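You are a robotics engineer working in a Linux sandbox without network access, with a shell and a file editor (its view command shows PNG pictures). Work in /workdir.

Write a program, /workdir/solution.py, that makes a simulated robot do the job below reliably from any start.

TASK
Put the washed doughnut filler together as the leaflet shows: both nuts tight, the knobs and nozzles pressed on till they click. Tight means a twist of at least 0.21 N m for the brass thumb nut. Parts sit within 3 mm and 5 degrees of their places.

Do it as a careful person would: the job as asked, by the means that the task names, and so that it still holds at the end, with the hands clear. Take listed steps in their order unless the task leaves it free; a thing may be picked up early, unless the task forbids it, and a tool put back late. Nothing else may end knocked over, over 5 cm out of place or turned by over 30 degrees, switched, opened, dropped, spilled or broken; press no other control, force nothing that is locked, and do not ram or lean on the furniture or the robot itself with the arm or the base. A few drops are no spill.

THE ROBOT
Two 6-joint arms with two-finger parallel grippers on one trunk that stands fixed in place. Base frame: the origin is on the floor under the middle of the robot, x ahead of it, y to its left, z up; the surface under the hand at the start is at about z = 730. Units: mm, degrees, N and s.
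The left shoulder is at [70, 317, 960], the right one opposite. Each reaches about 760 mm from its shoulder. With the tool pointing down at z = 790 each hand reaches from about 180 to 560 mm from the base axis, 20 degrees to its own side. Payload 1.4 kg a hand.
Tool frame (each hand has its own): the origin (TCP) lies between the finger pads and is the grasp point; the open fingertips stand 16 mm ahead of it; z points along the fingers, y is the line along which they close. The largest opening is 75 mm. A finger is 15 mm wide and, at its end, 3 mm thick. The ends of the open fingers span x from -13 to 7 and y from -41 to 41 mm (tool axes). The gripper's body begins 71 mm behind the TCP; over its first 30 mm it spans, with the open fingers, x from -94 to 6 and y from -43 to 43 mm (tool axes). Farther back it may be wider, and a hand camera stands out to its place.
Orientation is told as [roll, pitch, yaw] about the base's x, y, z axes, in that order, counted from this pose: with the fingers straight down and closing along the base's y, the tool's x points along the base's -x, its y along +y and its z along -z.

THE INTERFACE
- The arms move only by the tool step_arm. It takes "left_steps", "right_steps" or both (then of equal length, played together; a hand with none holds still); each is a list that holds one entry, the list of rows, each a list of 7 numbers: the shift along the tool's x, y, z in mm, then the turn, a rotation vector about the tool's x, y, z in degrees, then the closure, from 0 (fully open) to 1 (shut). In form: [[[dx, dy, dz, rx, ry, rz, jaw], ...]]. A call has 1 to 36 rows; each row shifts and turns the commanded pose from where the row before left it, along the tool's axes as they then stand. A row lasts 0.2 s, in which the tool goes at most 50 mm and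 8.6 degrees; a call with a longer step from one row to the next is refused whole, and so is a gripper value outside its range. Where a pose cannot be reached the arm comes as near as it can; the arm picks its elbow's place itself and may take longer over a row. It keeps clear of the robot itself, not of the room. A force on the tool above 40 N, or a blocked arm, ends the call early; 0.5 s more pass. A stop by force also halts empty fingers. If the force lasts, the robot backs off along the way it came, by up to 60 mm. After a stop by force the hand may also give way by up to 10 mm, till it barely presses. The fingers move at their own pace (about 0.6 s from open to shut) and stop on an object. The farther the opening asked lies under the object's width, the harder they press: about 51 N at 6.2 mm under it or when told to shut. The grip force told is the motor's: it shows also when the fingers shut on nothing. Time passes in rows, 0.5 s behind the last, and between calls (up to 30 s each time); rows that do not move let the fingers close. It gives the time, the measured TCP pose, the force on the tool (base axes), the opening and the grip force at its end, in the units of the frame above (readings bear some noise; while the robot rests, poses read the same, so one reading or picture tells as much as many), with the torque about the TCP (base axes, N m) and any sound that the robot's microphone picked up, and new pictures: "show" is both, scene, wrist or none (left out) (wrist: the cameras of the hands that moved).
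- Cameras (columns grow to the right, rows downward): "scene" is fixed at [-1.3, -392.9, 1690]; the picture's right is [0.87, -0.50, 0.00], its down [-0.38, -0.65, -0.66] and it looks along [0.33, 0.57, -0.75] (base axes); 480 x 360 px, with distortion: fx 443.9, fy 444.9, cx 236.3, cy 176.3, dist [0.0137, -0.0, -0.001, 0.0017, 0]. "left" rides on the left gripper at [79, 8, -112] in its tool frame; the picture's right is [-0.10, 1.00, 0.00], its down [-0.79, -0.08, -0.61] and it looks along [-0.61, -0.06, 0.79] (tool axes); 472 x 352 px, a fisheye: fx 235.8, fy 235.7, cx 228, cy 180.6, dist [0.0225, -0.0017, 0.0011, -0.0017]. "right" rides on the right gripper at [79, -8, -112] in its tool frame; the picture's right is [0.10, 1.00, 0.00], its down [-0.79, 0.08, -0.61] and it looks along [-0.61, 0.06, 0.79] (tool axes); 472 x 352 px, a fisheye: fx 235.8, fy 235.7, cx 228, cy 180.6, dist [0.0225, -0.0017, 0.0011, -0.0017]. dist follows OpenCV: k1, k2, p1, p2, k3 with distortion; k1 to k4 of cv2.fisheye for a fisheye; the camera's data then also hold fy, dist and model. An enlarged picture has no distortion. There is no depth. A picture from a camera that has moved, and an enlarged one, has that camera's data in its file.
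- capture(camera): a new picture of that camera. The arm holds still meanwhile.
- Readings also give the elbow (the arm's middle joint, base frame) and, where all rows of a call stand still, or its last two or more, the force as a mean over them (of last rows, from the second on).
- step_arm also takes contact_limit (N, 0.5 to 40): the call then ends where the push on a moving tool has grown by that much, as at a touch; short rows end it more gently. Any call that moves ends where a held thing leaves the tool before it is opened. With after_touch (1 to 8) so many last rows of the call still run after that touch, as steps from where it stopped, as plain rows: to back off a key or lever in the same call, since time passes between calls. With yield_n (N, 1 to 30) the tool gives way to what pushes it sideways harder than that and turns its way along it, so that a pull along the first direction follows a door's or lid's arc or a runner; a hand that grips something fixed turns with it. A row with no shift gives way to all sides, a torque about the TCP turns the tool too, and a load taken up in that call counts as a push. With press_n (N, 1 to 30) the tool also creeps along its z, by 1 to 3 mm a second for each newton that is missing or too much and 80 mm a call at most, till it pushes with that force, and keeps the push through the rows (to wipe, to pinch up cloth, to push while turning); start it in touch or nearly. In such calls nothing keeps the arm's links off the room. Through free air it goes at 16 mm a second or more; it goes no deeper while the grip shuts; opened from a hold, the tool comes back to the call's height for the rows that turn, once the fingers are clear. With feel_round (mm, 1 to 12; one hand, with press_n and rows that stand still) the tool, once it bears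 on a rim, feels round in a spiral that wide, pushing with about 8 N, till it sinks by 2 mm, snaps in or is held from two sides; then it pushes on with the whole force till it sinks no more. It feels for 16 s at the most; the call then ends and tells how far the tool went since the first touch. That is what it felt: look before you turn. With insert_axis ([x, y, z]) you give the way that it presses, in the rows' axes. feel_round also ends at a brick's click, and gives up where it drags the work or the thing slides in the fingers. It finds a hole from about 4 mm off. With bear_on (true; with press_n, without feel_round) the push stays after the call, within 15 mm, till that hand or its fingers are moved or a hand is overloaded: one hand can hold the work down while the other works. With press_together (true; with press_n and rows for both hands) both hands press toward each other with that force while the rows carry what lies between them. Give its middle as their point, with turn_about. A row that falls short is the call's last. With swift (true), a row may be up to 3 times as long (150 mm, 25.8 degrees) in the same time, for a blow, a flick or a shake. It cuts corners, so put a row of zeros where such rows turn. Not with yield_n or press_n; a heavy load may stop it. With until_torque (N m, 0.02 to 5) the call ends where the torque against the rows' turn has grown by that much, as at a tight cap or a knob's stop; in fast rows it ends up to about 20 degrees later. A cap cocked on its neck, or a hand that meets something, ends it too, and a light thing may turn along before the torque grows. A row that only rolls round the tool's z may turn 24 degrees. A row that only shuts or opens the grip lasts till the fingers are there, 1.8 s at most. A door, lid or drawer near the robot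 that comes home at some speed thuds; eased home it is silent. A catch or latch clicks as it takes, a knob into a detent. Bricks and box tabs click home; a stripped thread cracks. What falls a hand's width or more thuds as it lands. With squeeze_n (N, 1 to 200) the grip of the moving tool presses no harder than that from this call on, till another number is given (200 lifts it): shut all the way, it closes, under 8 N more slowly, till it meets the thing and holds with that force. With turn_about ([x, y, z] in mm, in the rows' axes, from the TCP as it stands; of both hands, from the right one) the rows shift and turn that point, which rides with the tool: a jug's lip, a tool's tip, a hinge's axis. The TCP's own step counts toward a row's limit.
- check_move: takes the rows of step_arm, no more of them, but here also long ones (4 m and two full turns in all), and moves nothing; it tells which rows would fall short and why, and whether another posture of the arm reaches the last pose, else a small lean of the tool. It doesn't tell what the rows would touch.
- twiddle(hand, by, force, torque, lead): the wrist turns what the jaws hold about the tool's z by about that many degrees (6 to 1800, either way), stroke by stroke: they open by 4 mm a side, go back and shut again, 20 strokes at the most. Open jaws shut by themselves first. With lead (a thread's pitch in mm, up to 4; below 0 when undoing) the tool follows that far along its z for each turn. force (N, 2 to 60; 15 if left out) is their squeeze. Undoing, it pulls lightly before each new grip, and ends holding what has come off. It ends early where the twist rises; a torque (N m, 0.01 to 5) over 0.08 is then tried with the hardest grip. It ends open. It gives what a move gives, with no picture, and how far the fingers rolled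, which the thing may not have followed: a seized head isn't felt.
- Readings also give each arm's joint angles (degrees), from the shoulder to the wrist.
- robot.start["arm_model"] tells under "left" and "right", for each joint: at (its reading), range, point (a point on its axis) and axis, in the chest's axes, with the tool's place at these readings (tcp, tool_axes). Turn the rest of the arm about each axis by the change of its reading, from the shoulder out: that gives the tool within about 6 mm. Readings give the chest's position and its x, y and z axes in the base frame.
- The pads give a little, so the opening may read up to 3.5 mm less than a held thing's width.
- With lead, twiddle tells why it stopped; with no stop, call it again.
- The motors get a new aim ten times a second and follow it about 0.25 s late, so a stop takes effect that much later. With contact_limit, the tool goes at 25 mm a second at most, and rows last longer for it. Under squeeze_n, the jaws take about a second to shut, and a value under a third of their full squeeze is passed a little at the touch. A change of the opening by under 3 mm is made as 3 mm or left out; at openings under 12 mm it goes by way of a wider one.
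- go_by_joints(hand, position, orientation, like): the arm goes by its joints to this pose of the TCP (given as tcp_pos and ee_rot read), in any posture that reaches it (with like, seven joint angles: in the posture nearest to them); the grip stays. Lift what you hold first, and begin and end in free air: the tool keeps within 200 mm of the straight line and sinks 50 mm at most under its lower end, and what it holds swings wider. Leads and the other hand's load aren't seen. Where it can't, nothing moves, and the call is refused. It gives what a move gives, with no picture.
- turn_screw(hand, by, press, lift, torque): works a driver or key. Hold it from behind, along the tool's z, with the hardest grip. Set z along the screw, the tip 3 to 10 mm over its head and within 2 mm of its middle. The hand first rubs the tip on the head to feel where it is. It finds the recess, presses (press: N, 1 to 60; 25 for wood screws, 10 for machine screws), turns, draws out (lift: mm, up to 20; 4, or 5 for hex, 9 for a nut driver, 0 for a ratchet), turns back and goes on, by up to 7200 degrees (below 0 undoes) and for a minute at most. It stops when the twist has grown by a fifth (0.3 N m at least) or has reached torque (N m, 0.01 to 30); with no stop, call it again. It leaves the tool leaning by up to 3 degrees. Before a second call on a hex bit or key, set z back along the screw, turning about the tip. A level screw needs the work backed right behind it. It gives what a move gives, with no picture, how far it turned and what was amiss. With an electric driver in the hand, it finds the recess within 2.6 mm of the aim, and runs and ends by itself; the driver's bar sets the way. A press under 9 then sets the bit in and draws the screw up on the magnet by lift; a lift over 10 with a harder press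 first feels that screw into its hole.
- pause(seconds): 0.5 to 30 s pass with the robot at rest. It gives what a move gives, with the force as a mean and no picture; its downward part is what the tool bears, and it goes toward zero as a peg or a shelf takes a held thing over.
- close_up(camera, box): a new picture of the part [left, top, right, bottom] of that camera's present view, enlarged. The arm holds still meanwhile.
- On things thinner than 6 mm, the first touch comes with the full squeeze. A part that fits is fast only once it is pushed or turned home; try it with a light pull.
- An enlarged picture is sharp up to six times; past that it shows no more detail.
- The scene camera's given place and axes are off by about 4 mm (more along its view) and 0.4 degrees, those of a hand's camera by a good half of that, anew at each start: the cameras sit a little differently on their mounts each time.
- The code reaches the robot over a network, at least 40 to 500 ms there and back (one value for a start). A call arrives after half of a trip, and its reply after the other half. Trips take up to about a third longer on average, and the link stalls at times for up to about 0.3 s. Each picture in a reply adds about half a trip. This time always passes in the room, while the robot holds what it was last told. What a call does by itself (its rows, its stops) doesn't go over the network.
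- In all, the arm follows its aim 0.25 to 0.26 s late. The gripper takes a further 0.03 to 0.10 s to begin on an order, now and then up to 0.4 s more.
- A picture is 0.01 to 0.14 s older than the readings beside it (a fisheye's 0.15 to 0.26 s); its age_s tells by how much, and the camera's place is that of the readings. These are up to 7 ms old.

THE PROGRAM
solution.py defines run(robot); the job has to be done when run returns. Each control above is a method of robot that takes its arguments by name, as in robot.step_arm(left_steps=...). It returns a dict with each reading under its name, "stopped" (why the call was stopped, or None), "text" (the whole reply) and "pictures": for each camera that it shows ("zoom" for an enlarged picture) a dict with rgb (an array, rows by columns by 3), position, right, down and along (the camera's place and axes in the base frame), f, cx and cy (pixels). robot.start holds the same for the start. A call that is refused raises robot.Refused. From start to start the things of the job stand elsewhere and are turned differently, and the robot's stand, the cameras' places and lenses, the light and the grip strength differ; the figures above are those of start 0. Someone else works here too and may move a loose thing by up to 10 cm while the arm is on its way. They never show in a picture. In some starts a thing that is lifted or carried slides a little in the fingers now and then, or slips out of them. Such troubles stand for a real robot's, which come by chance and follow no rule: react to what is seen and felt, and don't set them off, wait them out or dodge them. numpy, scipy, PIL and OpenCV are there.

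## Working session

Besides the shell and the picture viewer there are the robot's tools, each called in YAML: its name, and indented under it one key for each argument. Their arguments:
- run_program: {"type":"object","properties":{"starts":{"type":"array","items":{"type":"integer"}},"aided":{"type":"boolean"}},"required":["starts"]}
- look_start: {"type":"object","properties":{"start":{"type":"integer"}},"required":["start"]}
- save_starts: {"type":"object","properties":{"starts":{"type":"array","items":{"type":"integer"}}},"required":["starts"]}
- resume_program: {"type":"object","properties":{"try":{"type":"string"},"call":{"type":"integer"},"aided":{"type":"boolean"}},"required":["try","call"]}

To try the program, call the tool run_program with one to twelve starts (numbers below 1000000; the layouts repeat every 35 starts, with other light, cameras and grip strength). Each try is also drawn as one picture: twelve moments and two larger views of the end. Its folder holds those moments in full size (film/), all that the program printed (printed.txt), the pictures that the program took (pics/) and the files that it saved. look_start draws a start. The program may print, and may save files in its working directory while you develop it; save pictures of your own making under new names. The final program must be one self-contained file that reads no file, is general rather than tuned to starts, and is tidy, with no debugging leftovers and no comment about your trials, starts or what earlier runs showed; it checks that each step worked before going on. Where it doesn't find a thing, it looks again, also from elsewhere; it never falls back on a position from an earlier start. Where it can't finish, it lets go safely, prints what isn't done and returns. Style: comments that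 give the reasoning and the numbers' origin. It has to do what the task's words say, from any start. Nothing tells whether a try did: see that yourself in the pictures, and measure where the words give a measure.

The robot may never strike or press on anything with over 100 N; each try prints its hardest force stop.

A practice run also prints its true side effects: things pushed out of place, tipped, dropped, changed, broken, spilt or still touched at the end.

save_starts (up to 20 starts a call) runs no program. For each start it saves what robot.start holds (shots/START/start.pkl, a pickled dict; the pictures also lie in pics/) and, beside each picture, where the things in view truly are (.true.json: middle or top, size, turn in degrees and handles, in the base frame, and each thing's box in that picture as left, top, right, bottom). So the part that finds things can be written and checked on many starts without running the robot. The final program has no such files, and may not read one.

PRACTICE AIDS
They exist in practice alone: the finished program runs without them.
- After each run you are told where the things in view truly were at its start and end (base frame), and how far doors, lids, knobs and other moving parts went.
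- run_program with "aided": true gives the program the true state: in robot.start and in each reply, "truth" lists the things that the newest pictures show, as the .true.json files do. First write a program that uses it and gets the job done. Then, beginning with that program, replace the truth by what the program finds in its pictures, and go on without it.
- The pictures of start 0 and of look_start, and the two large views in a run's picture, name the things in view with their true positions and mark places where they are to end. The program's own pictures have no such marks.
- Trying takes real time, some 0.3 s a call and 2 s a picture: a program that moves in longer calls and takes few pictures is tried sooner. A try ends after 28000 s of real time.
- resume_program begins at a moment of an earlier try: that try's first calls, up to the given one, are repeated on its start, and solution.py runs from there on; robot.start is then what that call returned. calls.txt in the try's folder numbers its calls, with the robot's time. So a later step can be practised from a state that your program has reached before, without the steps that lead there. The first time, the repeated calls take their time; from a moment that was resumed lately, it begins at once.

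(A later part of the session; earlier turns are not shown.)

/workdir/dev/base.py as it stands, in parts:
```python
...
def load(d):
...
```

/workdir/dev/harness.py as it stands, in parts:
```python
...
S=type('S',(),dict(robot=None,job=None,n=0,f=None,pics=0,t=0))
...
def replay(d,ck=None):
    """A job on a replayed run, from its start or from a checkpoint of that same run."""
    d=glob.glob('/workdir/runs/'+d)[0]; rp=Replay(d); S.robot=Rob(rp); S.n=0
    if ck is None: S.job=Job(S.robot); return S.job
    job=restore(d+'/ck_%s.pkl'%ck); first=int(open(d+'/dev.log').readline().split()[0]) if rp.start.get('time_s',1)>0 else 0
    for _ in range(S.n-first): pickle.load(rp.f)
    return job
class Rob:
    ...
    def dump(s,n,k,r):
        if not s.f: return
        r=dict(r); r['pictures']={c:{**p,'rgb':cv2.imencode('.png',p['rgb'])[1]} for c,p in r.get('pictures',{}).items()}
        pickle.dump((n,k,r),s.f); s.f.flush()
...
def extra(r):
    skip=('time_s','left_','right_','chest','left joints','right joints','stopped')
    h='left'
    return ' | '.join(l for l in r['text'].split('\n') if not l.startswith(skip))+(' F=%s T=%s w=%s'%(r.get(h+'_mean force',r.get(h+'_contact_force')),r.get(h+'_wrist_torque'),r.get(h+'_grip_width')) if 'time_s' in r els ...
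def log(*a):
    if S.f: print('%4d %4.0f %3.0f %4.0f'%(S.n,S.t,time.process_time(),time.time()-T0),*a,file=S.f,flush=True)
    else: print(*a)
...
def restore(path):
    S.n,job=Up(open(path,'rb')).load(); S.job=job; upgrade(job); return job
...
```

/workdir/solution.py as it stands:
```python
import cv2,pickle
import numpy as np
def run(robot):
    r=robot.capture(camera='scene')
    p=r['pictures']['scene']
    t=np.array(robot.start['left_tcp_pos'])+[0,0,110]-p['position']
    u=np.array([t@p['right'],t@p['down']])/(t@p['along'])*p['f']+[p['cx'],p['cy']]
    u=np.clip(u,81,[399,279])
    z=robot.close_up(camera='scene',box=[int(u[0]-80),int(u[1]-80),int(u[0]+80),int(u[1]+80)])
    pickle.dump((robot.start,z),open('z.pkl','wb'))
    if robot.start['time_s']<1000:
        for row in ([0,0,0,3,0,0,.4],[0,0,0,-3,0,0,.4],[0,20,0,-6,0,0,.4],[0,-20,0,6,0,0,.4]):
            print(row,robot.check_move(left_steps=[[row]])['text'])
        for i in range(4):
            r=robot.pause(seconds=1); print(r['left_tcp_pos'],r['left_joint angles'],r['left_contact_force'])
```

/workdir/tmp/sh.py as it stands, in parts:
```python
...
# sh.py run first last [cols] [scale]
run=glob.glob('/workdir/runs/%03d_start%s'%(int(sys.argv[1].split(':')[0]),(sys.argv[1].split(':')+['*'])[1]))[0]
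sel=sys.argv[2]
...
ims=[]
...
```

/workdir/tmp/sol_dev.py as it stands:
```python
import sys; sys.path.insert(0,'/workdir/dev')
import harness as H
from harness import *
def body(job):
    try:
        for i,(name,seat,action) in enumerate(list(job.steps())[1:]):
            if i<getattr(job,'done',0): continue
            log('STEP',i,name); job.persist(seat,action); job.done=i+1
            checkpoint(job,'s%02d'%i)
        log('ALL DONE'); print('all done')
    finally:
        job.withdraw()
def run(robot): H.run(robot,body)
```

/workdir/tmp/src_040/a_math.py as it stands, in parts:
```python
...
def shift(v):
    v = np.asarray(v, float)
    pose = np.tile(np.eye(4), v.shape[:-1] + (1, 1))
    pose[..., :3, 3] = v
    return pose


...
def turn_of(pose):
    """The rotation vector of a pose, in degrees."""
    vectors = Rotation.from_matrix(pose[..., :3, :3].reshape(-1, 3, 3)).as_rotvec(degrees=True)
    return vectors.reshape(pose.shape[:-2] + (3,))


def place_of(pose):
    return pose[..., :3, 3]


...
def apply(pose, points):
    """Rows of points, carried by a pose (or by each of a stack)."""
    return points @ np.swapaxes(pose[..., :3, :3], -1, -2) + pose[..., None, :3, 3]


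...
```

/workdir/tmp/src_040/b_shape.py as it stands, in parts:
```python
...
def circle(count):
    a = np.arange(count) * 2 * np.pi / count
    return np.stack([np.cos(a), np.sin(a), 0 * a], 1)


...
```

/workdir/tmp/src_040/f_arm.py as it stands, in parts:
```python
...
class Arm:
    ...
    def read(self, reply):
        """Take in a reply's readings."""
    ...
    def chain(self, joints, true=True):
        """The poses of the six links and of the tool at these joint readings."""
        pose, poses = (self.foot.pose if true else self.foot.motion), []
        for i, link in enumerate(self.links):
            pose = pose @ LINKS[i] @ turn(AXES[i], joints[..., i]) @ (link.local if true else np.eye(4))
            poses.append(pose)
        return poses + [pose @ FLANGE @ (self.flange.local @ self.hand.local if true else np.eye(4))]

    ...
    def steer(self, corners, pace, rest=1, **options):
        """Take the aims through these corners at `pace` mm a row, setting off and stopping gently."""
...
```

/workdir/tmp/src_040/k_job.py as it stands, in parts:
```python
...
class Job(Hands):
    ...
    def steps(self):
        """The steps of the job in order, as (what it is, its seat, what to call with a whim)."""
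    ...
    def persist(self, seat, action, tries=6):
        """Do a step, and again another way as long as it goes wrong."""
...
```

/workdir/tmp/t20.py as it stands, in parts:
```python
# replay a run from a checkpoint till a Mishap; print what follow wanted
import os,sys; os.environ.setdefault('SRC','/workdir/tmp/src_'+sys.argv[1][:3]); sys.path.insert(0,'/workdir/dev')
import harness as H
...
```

```bash
cd /workdir; cp tmp/sol_dev.py solution.py; cat > tmp/t21.py <<'EOF'
import sys; sys.path.insert(0,'/workdir/dev')
from harness import *
for d in sorted(glob.glob('/workdir/runs/040*')):
    cks=sorted(glob.glob(d+'/ck_s*.pkl')); job=restore(cks[-1]); f=open(d+'/log.pkl','rb'); J=[]
    while True:
        try: n,k,r=pickle.load(f)
        except EOFError: break
        if 'left_joint angles' in r: J.append(r['left_joint angles'])
    J=np.array(J)
    print(d[-8:],'offs',np.array([turn_of(l.local)@a for l,a in zip(job.left.links,AXES)]).round(1),'j4 start %.0f'%J[0,4],np.sort(J[3:,4])[-4:],'min',J[:,4].min())
EOF
python tmp/t21.py; cat > tmp/t22.py <<'EOF'
import sys; sys.path.insert(0,'/workdir/dev')
from harness import *
job=restore(glob.glob('/workdir/runs/040_start%s/ck_s*.pkl'%sys.argv[2])[-1]); st,z=pickle.load(open('/workdir/runs/%s_start%s/z.pkl'%(sys.argv[1],sys.argv[2]),'rb'))
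p=z['pictures']['zoom']; arm=job.left; arm.read(st); im=cv2.resize(np.clip(p['rgb']*2.,0,255).astype(np.uint8),None,fx=2,fy=2,interpolation=cv2.INTER_CUBIC); raw=im.copy()
T=shift([float(v) for v in sys.argv[3:6]]); L=arm.chain(arm.joints)
def circ(c,r,col):
    t=apply(T,c[None])[0]-p['position']; d=t@p['along']; u=(np.array([t@p['right'],t@p['down']])/d*p['f']+[p['cx'],p['cy']])*2
    cv2.circle(im,tuple(u.round().astype(int)),max(2,int(2*r*p['f']/d)),col,1)
for h in HAND[HAND[:,3]>10]: circ(apply(L[-1],h[None,:3])[0],h[3],(0,255,0))
for c in apply(L[2],FOREARM): circ(c,45,(255,255,0))
for c in apply(L[3],np.array([(x,0,-74.) for x in (0,30,60,90)]+[(0,0,0.)])): circ(c,0,(255,0,0))
circ(place_of(L[-1]),0,(255,0,255))
cv2.imwrite('/workdir/tmp/s.png',np.hstack([raw,im])[...,::-1]); print(im.shape)
EOF
python tmp/t22.py 043 48 8 -9 0
```

```text
_start15 offs [-0.1  0.8 -0.5  2.8 -2.2  1.2] j4 start 85 [81.3 81.6 81.6 85.1] min 8.9
_start19 offs [ 0.6  1.   0.1  2.   2.3 -0.9] j4 start 83 [81.3 81.3 81.6 82.6] min 9.8
_start40 offs [ 0.4  1.3 -0.1  2.3 -2.5 -2.8] j4 start 83 [81.5 81.5 81.9 82.8] min 2.8
_start41 offs [-0.1  1.1 -0.2 -0.  -0.4  0.6] j4 start 82 [81.6 82.5 84.3 84.8] min -51.4
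_start42 offs [-0.9  0.6 -0.2 -0.3 -2.1  3.5] j4 start 83 [81.3 81.6 81.6 83.4] min -17.6
_start43 offs [ 0.4  0.8  0.3  5.1 -0.5  0.4] j4 start 83 [81.5 81.6 81.7 82.6] min 11.9
_start44 offs [-0.2  1.  -0.3  1.8 -1.2  0.3] j4 start 83 [81.5 81.7 81.8 83.3] min 10.6
_start48 offs [ 0.3  0.7 -0.4  2.5  1.7 -1.6] j4 start 82 [81.2 81.4 81.7 82.4] min -29.2
_start53 offs [-0.   1.1 -0.2 -2.4  0.4 -1.2] j4 start 83 [82.2 82.8 84.5 84.5] min -37.0
_start73 offs [ 0.4  0.7 -0.  -1.3 -0.4  0.2] j4 start 83 [86.1 86.1 87.5 87.5] min -23.5
_start74 offs [ 0.3  0.6 -0.8 -4.1 -2.7  0.6] j4 start 85 [81.3 81.5 81.7 84.6] min 14.9
_start80 offs [-0.1  0.8 -0.3  1.2  0.2  0.4] j4 start 83 [81.3 81.5 81.8 83.1] min 12.4
(716, 960, 3)
```

View /workdir/tmp/s.png

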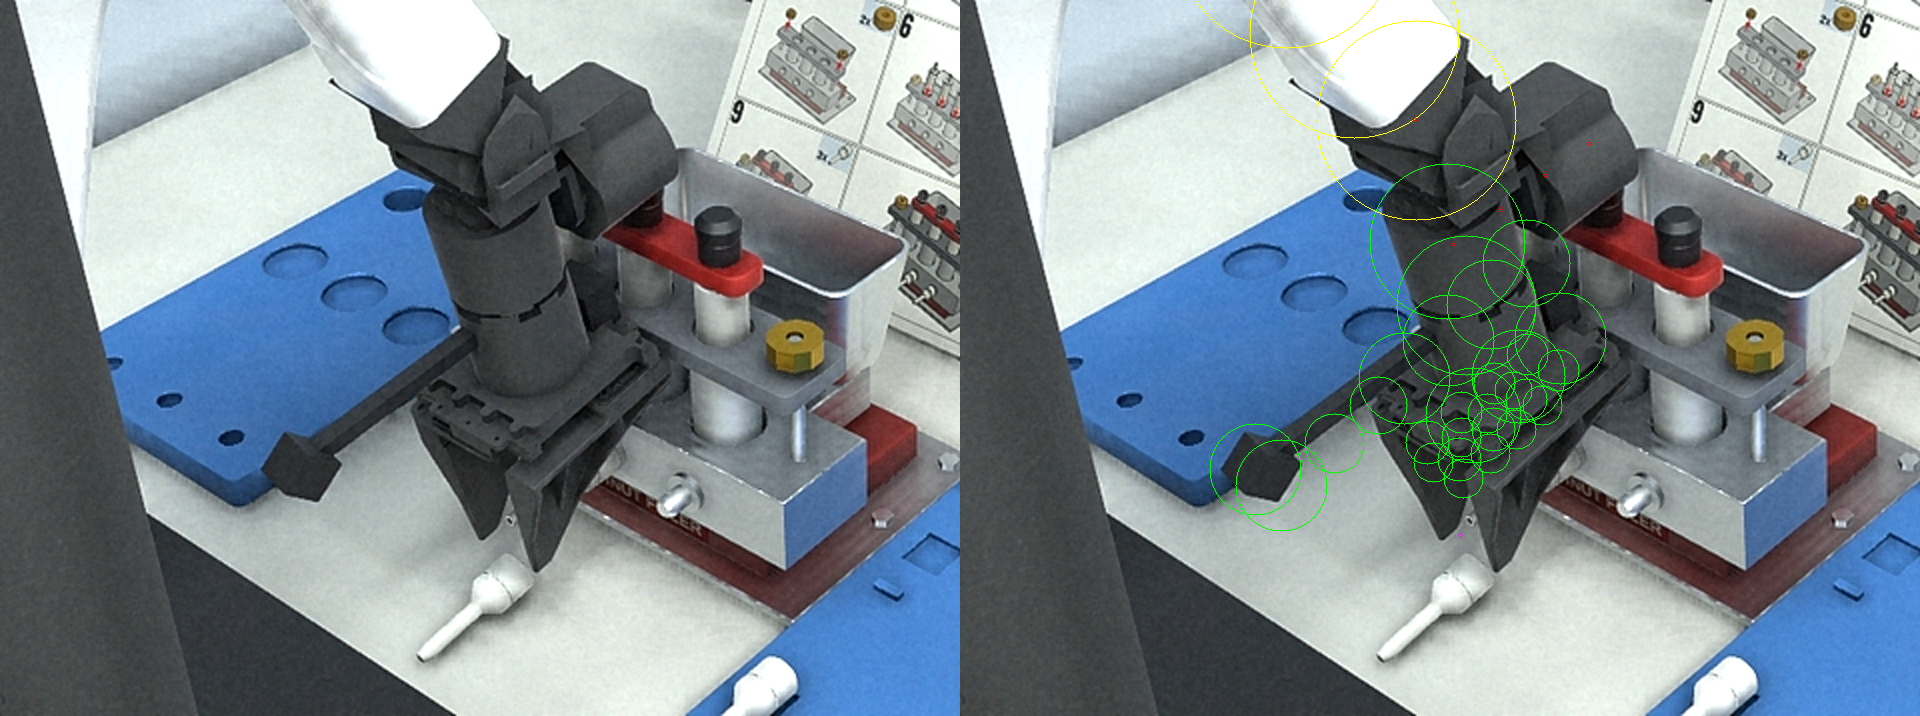

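```bash
cd /workdir; cat > solution.py <<'EOF'
import sys; sys.path.insert(0,'/workdir/dev')
import harness as H
from harness import *
def run(robot):
    S.robot=robot; job=restore('/workdir/runs/040_start43/ck_s07.pkl'); arm=job.left; arm.robot=robot; arm.read(robot.start); arm.jaw=1-43/75
    arm.aims=np.array([-37.38,69.43,-48.27,-6.15,5.59,-71.51])
    def go(d):
        arm.steer([arm.aims+d],12,3); r=arm.reply; print(arm.aims.round(1),(arm.joints-arm.aims).round(1),r['left_mean force'],r['left_wrist_torque'],extra(r).split(' F=')[0])
    go(np.zeros(6))
    for _ in range(4): go(np.array([0,0,0,-3,0,0]))
    for _ in range(4): go(np.array([0,0,0,3,0,0]))
    for _ in range(3): go(np.array([0,-3,0,0,0,0]))
    for _ in range(3): go(np.array([0,0,0,0,0,20]))
EOF
```

```text
(no output)
```

resume_program:
  try: "040_start43"
  call: 281

```text
start 43: the program ran to its end; ended at 521 s after 15 calls; force stops 0; side effects: none; picture: runs/045_start43/film.png
truly, at the start (base frame, mm): red valve ball middle [351.0, 617.0, 739.0], turned 5.0 degrees; steel barrel middle [176.0, 563.0, 760.0], turned 98.0 degrees; white piston middle [470.0, 535.0, 796.0], turned -90.0 degrees; red valve ball middle [219.0, 338.0, 739.0], turned 30.0 degrees; steel barrel middle [536.0, 360.0, 760.0], turned -101.0 degrees; white piston middle [470.0, 480.0, 796.0], turned -90.0 degrees; red valve ball middle [181.0, 515.0, 739.0], turned 127.0 degrees; steel barrel middle [287.0, 239.0, 760.0], turned 30.0 degrees; white piston middle [470.0, 425.0, 796.0], turned -90.0 degrees; grey clamp plate middle [341.0, -108.0, 760.0], turned -1.0 degrees; red press bar middle [340.0, -176.0, 760.0], turned -1.0 degrees; black knob middle [305.0, 535.0, 763.0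], turned -90.0 degrees; white nozzle middle [249.0, -33.0, 750.0], turned -91.0 degrees; black knob middle [305.0, 480.0, 762.0], turned -90.0 degrees; white nozzle middle [249.0, 22.0, 750.0], turned -91.0 degrees; black knob middle [305.0, 425.0, 762.0], turned -90.0 degrees
truly, at the end (base frame, mm): steel barrel middle [375.0, 226.0, 827.0], turned 98.0 degrees; white piston middle [470.0, 535.0, 796.0], turned -90.0 degrees; steel barrel middle [376.0, 170.0, 827.0], turned -40.0 degrees; white piston middle [470.0, 480.0, 796.0], turned -90.0 degrees; steel barrel middle [375.0, 280.0, 827.0], turned 26.0 degrees; white piston middle [470.0, 425.0, 796.0], turned -90.0 degrees; grey clamp plate middle [375.0, 225.0, 859.0], turned 90.0 degrees; red press bar middle [340.0, -176.0, 760.0], turned -1.0 degrees; black knob middle [305.0, 535.0, 763.0], turned -90.0 degrees; white nozzle middle [249.0, -33.0, 750.0], turned -91.0 degrees; black knob middle [305.0, 480.0, 762.0], turned -90.0 degrees; white nozzle middle [249.0, 22.0, 750.0], turned -91.0 degrees; black knob middle [305.0, 425.0, 762.0], turned -90.0 degrees; white nozzle middle [384.0, 20.0, 750.0], turned -91.0 degrees; brass thumb nut middle [438.0, 110.0, 746.0], turned 131.0 degrees; brass thumb nut middle [375.0, 327.0, 880.0], turned -148.0 degrees
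[-37.4  69.4 -48.3  -6.2   5.6 -71.5] [ 0.  -0.6  2.2 -5.   0.   0.1] [-1.99, 1.51, -0.54] [-0.2, -0.23, 0.03] 
[-37.4  69.4 -48.3  -9.2   5.6 -71.5] [ 0.2  0.1  0.1 -2.8  0.2  0.1] [-3.23, 2.27, -0.31] [-0.13, -0.19, 0.0] 
[-37.4  69.4 -48.3 -12.2   5.6 -71.5] [ 0.1  0.3  0.6 -0.   0.3  0.1] [-0.06, 0.01, -0.11] [0.0, -0.03, -0.01] 
[-37.4  69.4 -48.3 -15.2   5.6 -71.5] [ 0.1  0.3  1.2 -0.   0.4  0.2] [0.94, -0.54, -0.67] [-0.03, 0.03, -0.02] 
[-37.4  69.4 -48.3 -18.2   5.6 -71.5] [0.2 0.6 0.1 0.7 0.3 0.1] [-1.51, 0.96, -0.13] [-0.01, 0.0, 0.02] 
[-37.4  69.4 -48.3 -15.2   5.6 -71.5] [0.2 0.1 0.4 0.3 0.1 0. ] [-2.7, 2.35, 0.39] [-0.01, -0.01, 0.03] 
[-37.4  69.4 -48.3 -12.1   5.6 -71.5] [ 0.3 -0.   1.1 -0.3  0.   0.1] [-1.72, 1.4, 0.15] [-0.02, -0.02, 0.0] 
[-37.4  69.4 -48.3  -9.1   5.6 -71.5] [ 0.2  0.4 -0.  -2.5  0.2  0.1] [-0.69, 0.19, -0.49] [-0.08, -0.13, 0.0] 
[-37.4  69.4 -48.3  -6.1   5.6 -71.5] [ 0.3  0.4  0.7 -5.2  0.2  0.1] [-0.18, 0.36, -0.95] [-0.14, -0.22, 0.02] 
[-37.4  66.4 -48.3  -6.1   5.6 -71.5] [ 0.3  0.6  0.4 -5.2  0.3  0.2] [-1.23, 0.8, -1.5] [-0.18, -0.24, 0.02] 
[-37.4  63.4 -48.3  -6.1   5.6 -71.5] [ 0.2  1.1 -0.4 -4.8  0.3  0.2] [0.92, -0.45, -0.91] [-0.18, -0.25, 0.0] 
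[-37.4  60.4 -48.3  -6.1   5.6 -71.5] [ 0.3  0.8  0.3 -4.5  0.2  0.1] [0.24, -0.28, -1.1] [-0.15, -0.21, 0.02] 
[-37.4  60.4 -48.3  -6.1   5.6 -51.5] [ 0.2  0.5 -0.  -4.8  0.2 -0.1] [-1.31, 1.11, -0.96] [-0.18, -0.24, -0.05] 
[-37.4  60.4 -48.3  -6.1   5.6 -31.5] [ 0.3  0.8 -1.1 -4.8  0.3 -0.1] [-0.64, 0.53, -1.13] [-0.26, -0.25, -0.03] 
[-37.4  60.4 -48.3  -6.1   5.6 -11.5] [ 0.3  0.8 -0.5 -4.8  0.2 -0.1] [-2.99, 2.34, -1.65] [-0.17, -0.24, -0.01]
```

```bash
cd /workdir; cp tmp/sol_dev.py solution.py; W=140 ./lg 40 42 655 775 | grep -v -e refit; W=140 ./lg 40 53 580 615 | grep -v -e refit
```

```text
657 twist 1.20 0.50 -4.03 0.46 27.60
660 STEP 14 put on a piston
660 plan left False 3.09 piston(290,154,789|z 0,0,1.00) (-4,0,31|z 0.17,0,-0.98) (423,209,860|z 0,0,1.00)
664 pick piston(290,155,789|z 0,0,1.00) (286,152,820|z 0.16,0.09,-0.98) [ 0.07 1.02 0.02 0.2 -0.33 -0.02] 20
667 gripped 25.80 27
673 inhand [-1.58 0.11 0.18 -0.19 3.18 0.04] 8.72
677 tap [0. 0. 0.] [-0.79 0.38 66.17] [-3.13 0.35 57.55] [0.10 -0.50 0.20]
678 slide 2 [-2.95 -0.17 43.75] 0.77 [-0.10 0.20 -0.30]
679 slide 2 [-2.8 0.07 30.86] 0.69 [0.30 0.30 -0.20]
680 slide 2 [-2.29 0.41 24.18] 0.40 [-0.80 0.60 2.30]
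681 slide 2 [-1.83 -0.18 19.1 ] 0.17 [-0.50 0.10 3.00]
682 slide 2 [-1.49 -0.36 13.71] 0.20 [1.20 -0.60 3.10]
683 slide 2 [-0.96 -0.24 1.05] 0.23 [0.60 -0.30 -0.40]
684 slide 2 [-0.91 -0.52 -0.27] 0.31 [0.10 -0.10 3.40]
685 slide 6 [-1.15 -0.33 -0.66] 0.23 [0.20 -0.30 7.00]
686 slide 10 [-1.62 -0.83 -1.07] 0.31 [1.30 -1.00 11.30]
691 placed [-0.43 -0.42 0.39] 0.68
691 STEP 15 put on a piston
691 plan left False 3.35 piston(567,486,795|z 0.01,0,1.00) (-5,0,30|z 0.34,0,-0.94) (424,264,860|z 0,0,1.00)
695 pick piston(566,486,795|z 0.01,0,1.00) (561,485,826|z 0.32,0.09,-0.94) [-1.1 0.08 -0.02 -0.25 -0.22 0.1 ] 11.88
700 gripped 25.80 27
706 inhand [ 2.66 -0.12 7.06 0.11 15.92 -0.06] 7.60
709 tap [0. 0. 0.] [-0.02 -0.09 66.87] [-4.79 -0.37 55.32] [0.40 0 -0.90]
710 slide 2 [-1.87 -0.6 53.8 ] 0.39 [-1.30 -2.10 9.50]
711 slide 6 [-2.79 -1.61 52.69] 0.26 [-3.10 -1.50 10.40]
712 slide 10 [-3. -2.32 51.75] 0.22 [-4.10 -1.60 14.20]
712 MISHAP the piston sticks on its way in
718 inhand [ -5.17 -0.06 -3.38 0.12 -13.99 -0.07] 15.82
722 tap [0. 0. 0.] [ 0.04 0.25 16.94] [-2.36 1.07 10.21] [0.60 0.50 3.70]
723 slide 2 [-1.95 0.68 9.61] 0.40 [1.20 0.90 8.90]
724 slide 3 [-2.11 0.41 9.72] 0.20 [-0.10 0.30 7.00]
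724 MISHAP the piston sticks on its way in
729 inhand [ 0.92 -0.03 -1.47 -0.1 -0.59 0.04] 20
733 tap [0. 0. 0.] [ 0.36 0.71 14.71] [-1.67 0.43 11.25] [1.30 0.40 3.70]
738 tap [0. 0. 0.] [ 0.34 0.66 14.32] [-1. -0.44 11.61] [2.00 0 3.80]
744 tap [1.3 0. 0. ] [-0.31 -0.96 15.58] [ 0.35 -0.12 5.37] [-1.10 -1.10 -1.30]
745 slide 2 [-0.14 -0.73 0.62] 0.16 [0.90 1.00 3.20]
746 slide 2 [-0.14 -0.73 0.72] 0.16 [1.80 1.20 2.00]
747 slide 3 [-0.49 0.06 0.21] 0.06 [-3.50 -1.20 3.00]
750 plan left False 6.85 piston(553,433,795|z -0.01,0,1.00) (-0,0,32|z -0.34,0,-0.94) (424,264,860|z 0,0,1.00)
754 pick piston(554,432,795|z 0,-0.01,1.00) (554,432,827|z 0,0.35,-0.94) [ 0.89 -0.94 0.22 0.19 0.28 0.17] 20
757 gripped 25.80 27
764 inhand [ 1.76 -0.19 0.39 0.5 -0.61 0.18] 7.14
767 tap [0. 0. 0.] [-0.45 0.26 66.64] [-1.54 1.33 56.9 ] [2.00 -0.20 0.70]
768 slide 2 [-0.41 -1.03 55.05] 0.63 [1.20 1.70 7.40]
769 slide 6 [-1.29 -0.43 54.16] 0.52 [-1.00 0.90 10.80]
770 slide 10 [-1.26 -0.28 53.55] 0.55 [-0.90 1.00 14.70]
770 MISHAP the piston sticks on its way in
580 pick piston(477,565,795|z 0,0,1.00) (473,564,826|z 0.17,0.04,-0.99) [-0.52 0.74 0.16 -0.25 0.19 -0.01] 20
586 gripped 26.00 27
592 inhand [ 0.84 -0.15 4.21 -0.12 7.36 0.03] 12.77
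596 tap [0. 0. 0.] [ 1.51 -1.04 67.12] [-0.45 -0.79 59.18] [0 0 3.20]
597 slide 2 [-0.55 -0.5 58.43] 0.10 [0.30 0.70 10.20]
598 slide 6 [-1.4 -0.66 57.97] 0.42 [-1.00 1.00 11.10]
599 slide 10 [-1.73 -0.81 57.45] 0.32 [-1.20 1.40 16.60]
599 MISHAP the piston sticks on its way in
605 inhand [-2.57 -0.11 -5.94 0.57 -7.51 -0.14] 20
609 tap [0. 0. 0.] [-0.82 -1.22 15.81] [-0.27 0.84 6.46] [-3.20 -2.00 0.10]
610 slide 2 [-0.03 0.17 0.53] 0.18 [-0.80 -0.10 2.60]
611 slide 2 [-0.03 0.17 0.43] 0.18 [-0.30 0.40 3.70]
612 slide 3 [-0.44 0.68 -0.07] 0.18 [-4.00 -3.00 1.90]
615 plan left False 4.49 piston(478,509,795|z 0,0,1.00) (-0,0,32|z -0.34,0,-0.94) (434,224,859|z 0,0,1.00)
```

View /workdir/runs/040_start42/film.png

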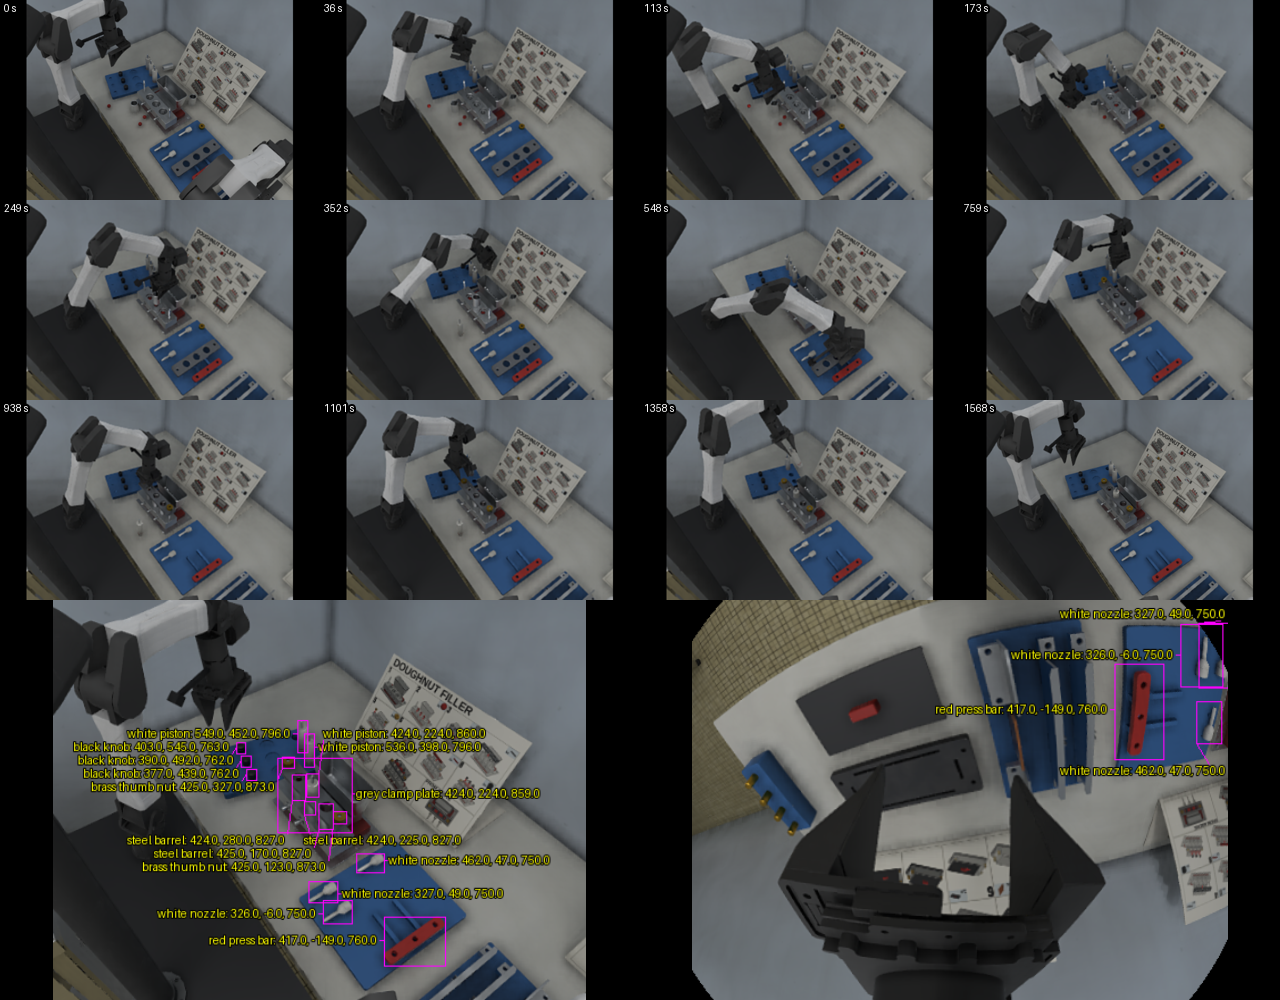

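```bash
cd /workdir; W=150 ./lg 40 42 0 400 | grep -e ends -e 'inspect barrel' -e 'plan.*barrel' -e placed -e STEP -e MISHAP -e 'refit barrel' -e 'inhand'; ls runs/040_start42/ov | awk '$1>"0760" && $1<"0767"'
```

```text
49 inspect barrel [0.46 0.45] (347,289,759|z -0.01,0,1.00)
52 refit barrel(347,289,759|z -0.01,0,1.00) [0.42 0.42 0.17 0.40 0.21]
52 ends 0 0
55 inspect barrel [0.42 0.37] (669,432,749|z 0.96,-0.27,-0.01)
58 refit barrel(671,432,749|z 0.96,-0.26,-0.01) [0.24 0.30 0.31 0.31 0.24]
58 ends 1 0.14
61 inspect barrel [0.40 0.32] (607,148,760|z 0,0,1.00)
63 refit barrel(607,148,760|z -0.01,0,1.00) [0.39 0.39 0.34 0.29 0.17]
63 ends 0 0.01
63 STEP 0 put on a ball
77 inhand [-0.26 -0. 0.04 0. -0. 0. ] 1.26
83 STEP 1 put on a ball
99 inhand [-0.14 0. 0.69 0. 0. 0. ] 5.99
105 STEP 2 put on a ball
121 inhand [ 1.66 -0.01 -1.34 0. -0. -0. ] 4.52
127 STEP 3 put on a barrel
127 plan left False 0 barrel(347,288,760|z -0.01,0,1.00) (-3,0,24|z 0,0,-1.00) (422,209,826|z 0,0,1.00)
131 refit barrel(346,289,759|z 0,0,1.00) [0.35 0.34 0.26 0.28 0.18]
139 refit barrel(425,208,847|z -0.01,0,1.00) [0.41 0.43 0.46 0.35 0.17]
141 refit barrel(423,209,840|z 0.01,0,1.00) [0.42 0.42 0.45 0.42 0.38]
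141 inhand [-0.5 -0.05 2.25 -0.15 0.38 0. ] 17.31
152 refit barrel(421,210,826|z 0,0,1.00) [0.43 0.43 0.41 0.42 0.42]
152 ends 0 0
152 placed [-1. 0.55 -0.82] 0.12
152 STEP 4 put on a barrel
166 inhand [ 1.18 0.09 -0.18 -0.13 -0.28 -0.05] 8.82
173 plan left False 5.21 barrel(671,431,749|z -0.96,0.27,0.01) (8,0,8|z -0.77,0,-0.64) (424,264,826|z 0,0,1.00)
176 refit barrel(671,431,749|z -0.96,0.27,0.01) [0]
176 MISHAP the barrel is not where it was
187 inspect barrel [0.43 0.43 0.43 0.42] (670,432,748|z 0.96,-0.26,-0.01)
190 refit barrel(671,430,748|z 0.96,-0.28,-0.01) [0.29 0.31 0.30 0.27 0.28]
190 ends 1 0.13
190 plan left False 6.76 barrel(671,430,748|z -0.96,0.28,0.01) (4,0,7|z -0.77,0,-0.64) (424,264,826|z 0,0,1.00)
193 refit barrel(671,431,749|z -0.96,0.28,0.01) [0.25 0.26 0.21 0.14 0.25]
196 refit barrel(671,430,749|z -0.96,0.28,0.01) [0.27 0.29 0.26 0.09 0.03]
204 refit barrel(427,268,850|z -0.01,-0.08,1.00) [0.39 0.50 0.32 0.24 0.16]
206 refit barrel(423,265,841|z 0,-0.01,1.00) [0.51 0.29 0.51 0.25 0.23]
206 inhand [ 0.84 -0.03 -1.35 0.02 -2.18 0.02] 1.91
216 refit barrel(424,264,827|z 0,0,1.00) [0.30 0.30 0.30 0.30 0.26]
216 ends 0 0.07
216 placed [0.32 0.35 0.5 ] 0.25
216 STEP 5 put on a barrel
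248 inspect barrel [0.43 0.30] (613,170,760|z -0.01,-0.01,1.00)
251 refit barrel(613,170,760|z -0.01,-0.01,1.00) [0.45 0.45 0.43 0.26 0.15]
251 ends 0 0.01
256 inhand [ 0.49 -0.12 -1.12 0.15 -0.07 -0.08] 20
265 plan left False 3.62 barrel(613,170,760|z -0.01,-0.01,1.00) (-8,0,24|z 0.64,0,-0.77) (422,154,827|z 0,0,1.00)
268 refit barrel(616,166,760|z 0,-0.01,1.00) [0.34 0.36 0.35 0.37 0.32]
271 refit barrel(614,167,760|z 0,-0.01,1.00) [0.09 0.31 0.24 0.18 0.18]
279 refit barrel(416,154,847|z 0.03,0.01,1.00) [0.26 0.35 0.34 0.23 0.21]
281 refit barrel(419,155,840|z -0.03,0,1.00) [0.35 0.36 0.40 0.20 0.26]
281 inhand [ 1.24 -0.17 -0.45 0.04 -0.63 -0.03] 13.28
297 refit barrel(421,155,826|z 0.01,0,1.00) [0.45 0.44 0.44 0.43 0.41]
297 ends 0 0.01
297 placed [-0.22 0.44 -0.54] 0.52
297 STEP 6 put on a plate
314 inhand [ 0.68 -0.08 -0.81 -0.03 0.07 -0.09] 6.16
327 placed [0.35 1. 0.62] 0.22
327 STEP 7 put on a nut
341 inhand [-1.03 0.09 -2.7 0.11 -1.08 -0.06] 7.27
352 placed [0.59 0.38 0.9 ] 1.01
352 STEP 8 put on a nut
0761.jpg
0762.jpg
0762r.jpg
0764.jpg
0764r.jpg
```

```bash
cd /workdir; cat tmp/sh.py; cat > tmp/raw.py <<'EOF'
# raw.py RUN:START a,b,c ... cols width : the raw pictures of those calls
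import sys,glob,pickle,cv2,numpy as np
sys.path.insert(0,'/workdir/dev'); ims=[]
for spec,calls in zip(sys.argv[1:-2:2],sys.argv[2:-2:2]):
    run,s=spec.split(':'); f=open(glob.glob('/workdir/runs/%03d_start%s'%(int(run),s))[0]+'/log.pkl','rb'); want=[int(c) for c in calls.split(',')]
    for i in range(max(want)+1):
        n,k,r=pickle.load(f)
        if i in want:
            im=cv2.imdecode(list(r['pictures'].values())[0]['rgb'],1)[...,::-1]; w=int(sys.argv[-1]); sc=w/max(im.shape[:2])
            im=cv2.resize(np.clip(im*(150/np.percentile(im,75)),0,255).astype(np.uint8),None,fx=sc,fy=sc,interpolation=cv2.INTER_AREA); o=np.zeros((w,w,3),np.uint8); o[:im.shape[0],:im.shape[1]]=im[:w,:w]
            cv2.putText(o,'%s:%d'%(s,i),(3,14),0,.5,(0,255,255),1); ims.append(o)
c=int(sys.argv[-2]); ims+=[0*ims[0]]*(-len(ims)%c); cv2.imwrite('/workdir/tmp/s.png',np.vstack([np.hstack(ims[i:i+c]) for i in range(0,len(ims),c)]))
EOF
python tmp/raw.py 40:42 55,58,190,204,216,764 3 400
```

```text
import sys,glob,cv2,numpy as np
# sh.py run first last [cols] [scale]
run=glob.glob('/workdir/runs/%03d_start%s'%(int(sys.argv[1].split(':')[0]),(sys.argv[1].split(':')+['*'])[1]))[0]
sel=sys.argv[2]
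fs=sorted(glob.glob(run+'/ov/*.jpg'))
def keep(f):
    b=f.split('/')[-1][:-4]; n=int(b[:4])
    if sel=='i': return b.endswith('i')
    for p in sel.split(','):
        a=p.split('-')
        if int(a[0])<=n<=int(a[-1]): return True
fs=[f for f in fs if keep(f)]
cols=int(sys.argv[3]) if len(sys.argv)>3 else 3; w=int(sys.argv[4]) if len(sys.argv)>4 else 500
ims=[]
for f in fs:
    im=cv2.imread(f); s=w/im.shape[1]; im=cv2.resize(im,None,fx=s,fy=s,interpolation=cv2.INTER_AREA); im=cv2.convertScaleAbs(im,alpha=1.25)
    cv2.putText(im,f.split('/')[-1][:-4],(4,16),0,.55,(0,255,255),2); ims.append(im)
h=max(i.shape[0] for i in ims); ims=[np.pad(i,((0,h-i.shape[0]),(0,w-i.shape[1]),(0,0))) for i in ims]
while len(ims)%cols: ims.append(ims[0]*0)
cv2.imwrite('/workdir/tmp/s.png',np.vstack([np.hstack(ims[i:i+cols]) for i in range(0,len(ims),cols)]))
```

View /workdir/tmp/s.png

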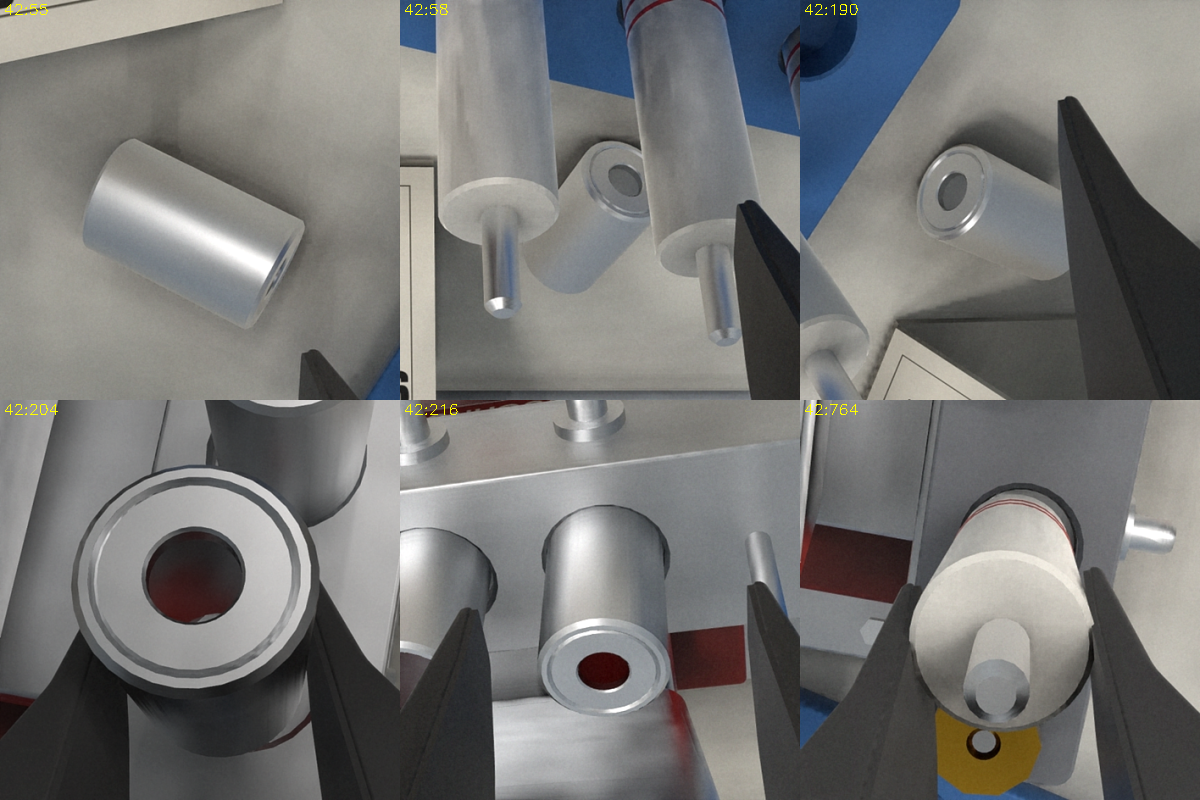

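```bash
cd /workdir; mkdir -p tmp/ends; cat > tmp/t23.py <<'EOF'
import os,sys; os.environ['SRC']='/workdir/tmp/src_'+sys.argv[1][:3]; sys.path.insert(0,'/workdir/dev')
import harness as H
from harness import *
tag=sys.argv[1]; job=replay(tag)
def nt(what,*a):
    if what=='ends':
        fr=sys._getframe(1).f_locals; v=copy.copy(fr['view']); v.camera=None; v.maps={}
        pickle.dump((v,fr['end'],a),open('/workdir/tmp/ends/%s_%03d.pkl'%(tag,S.n),'wb'))
H.note=nt; H.log=lambda *a:None
try:
    for name,seat,action in list(job.steps())[:7]: job.persist(seat,action)
except Exception as e: print(tag,'end',repr(e)[:80])
EOF
time (ls runs | grep -e ^040 -e ^039 | xargs -P2 -n1 timeout 200 python tmp/t23.py); ls tmp/ends | wc -l
```

```text
039_start18 end TypeError("object of type 'numpy.int64' has no len()")
039_start45 end Mishap('there is no clear way')
Still running in the background as job /tmp/bash_jobs.1000/1123b257a9ad (pid 9727).
```

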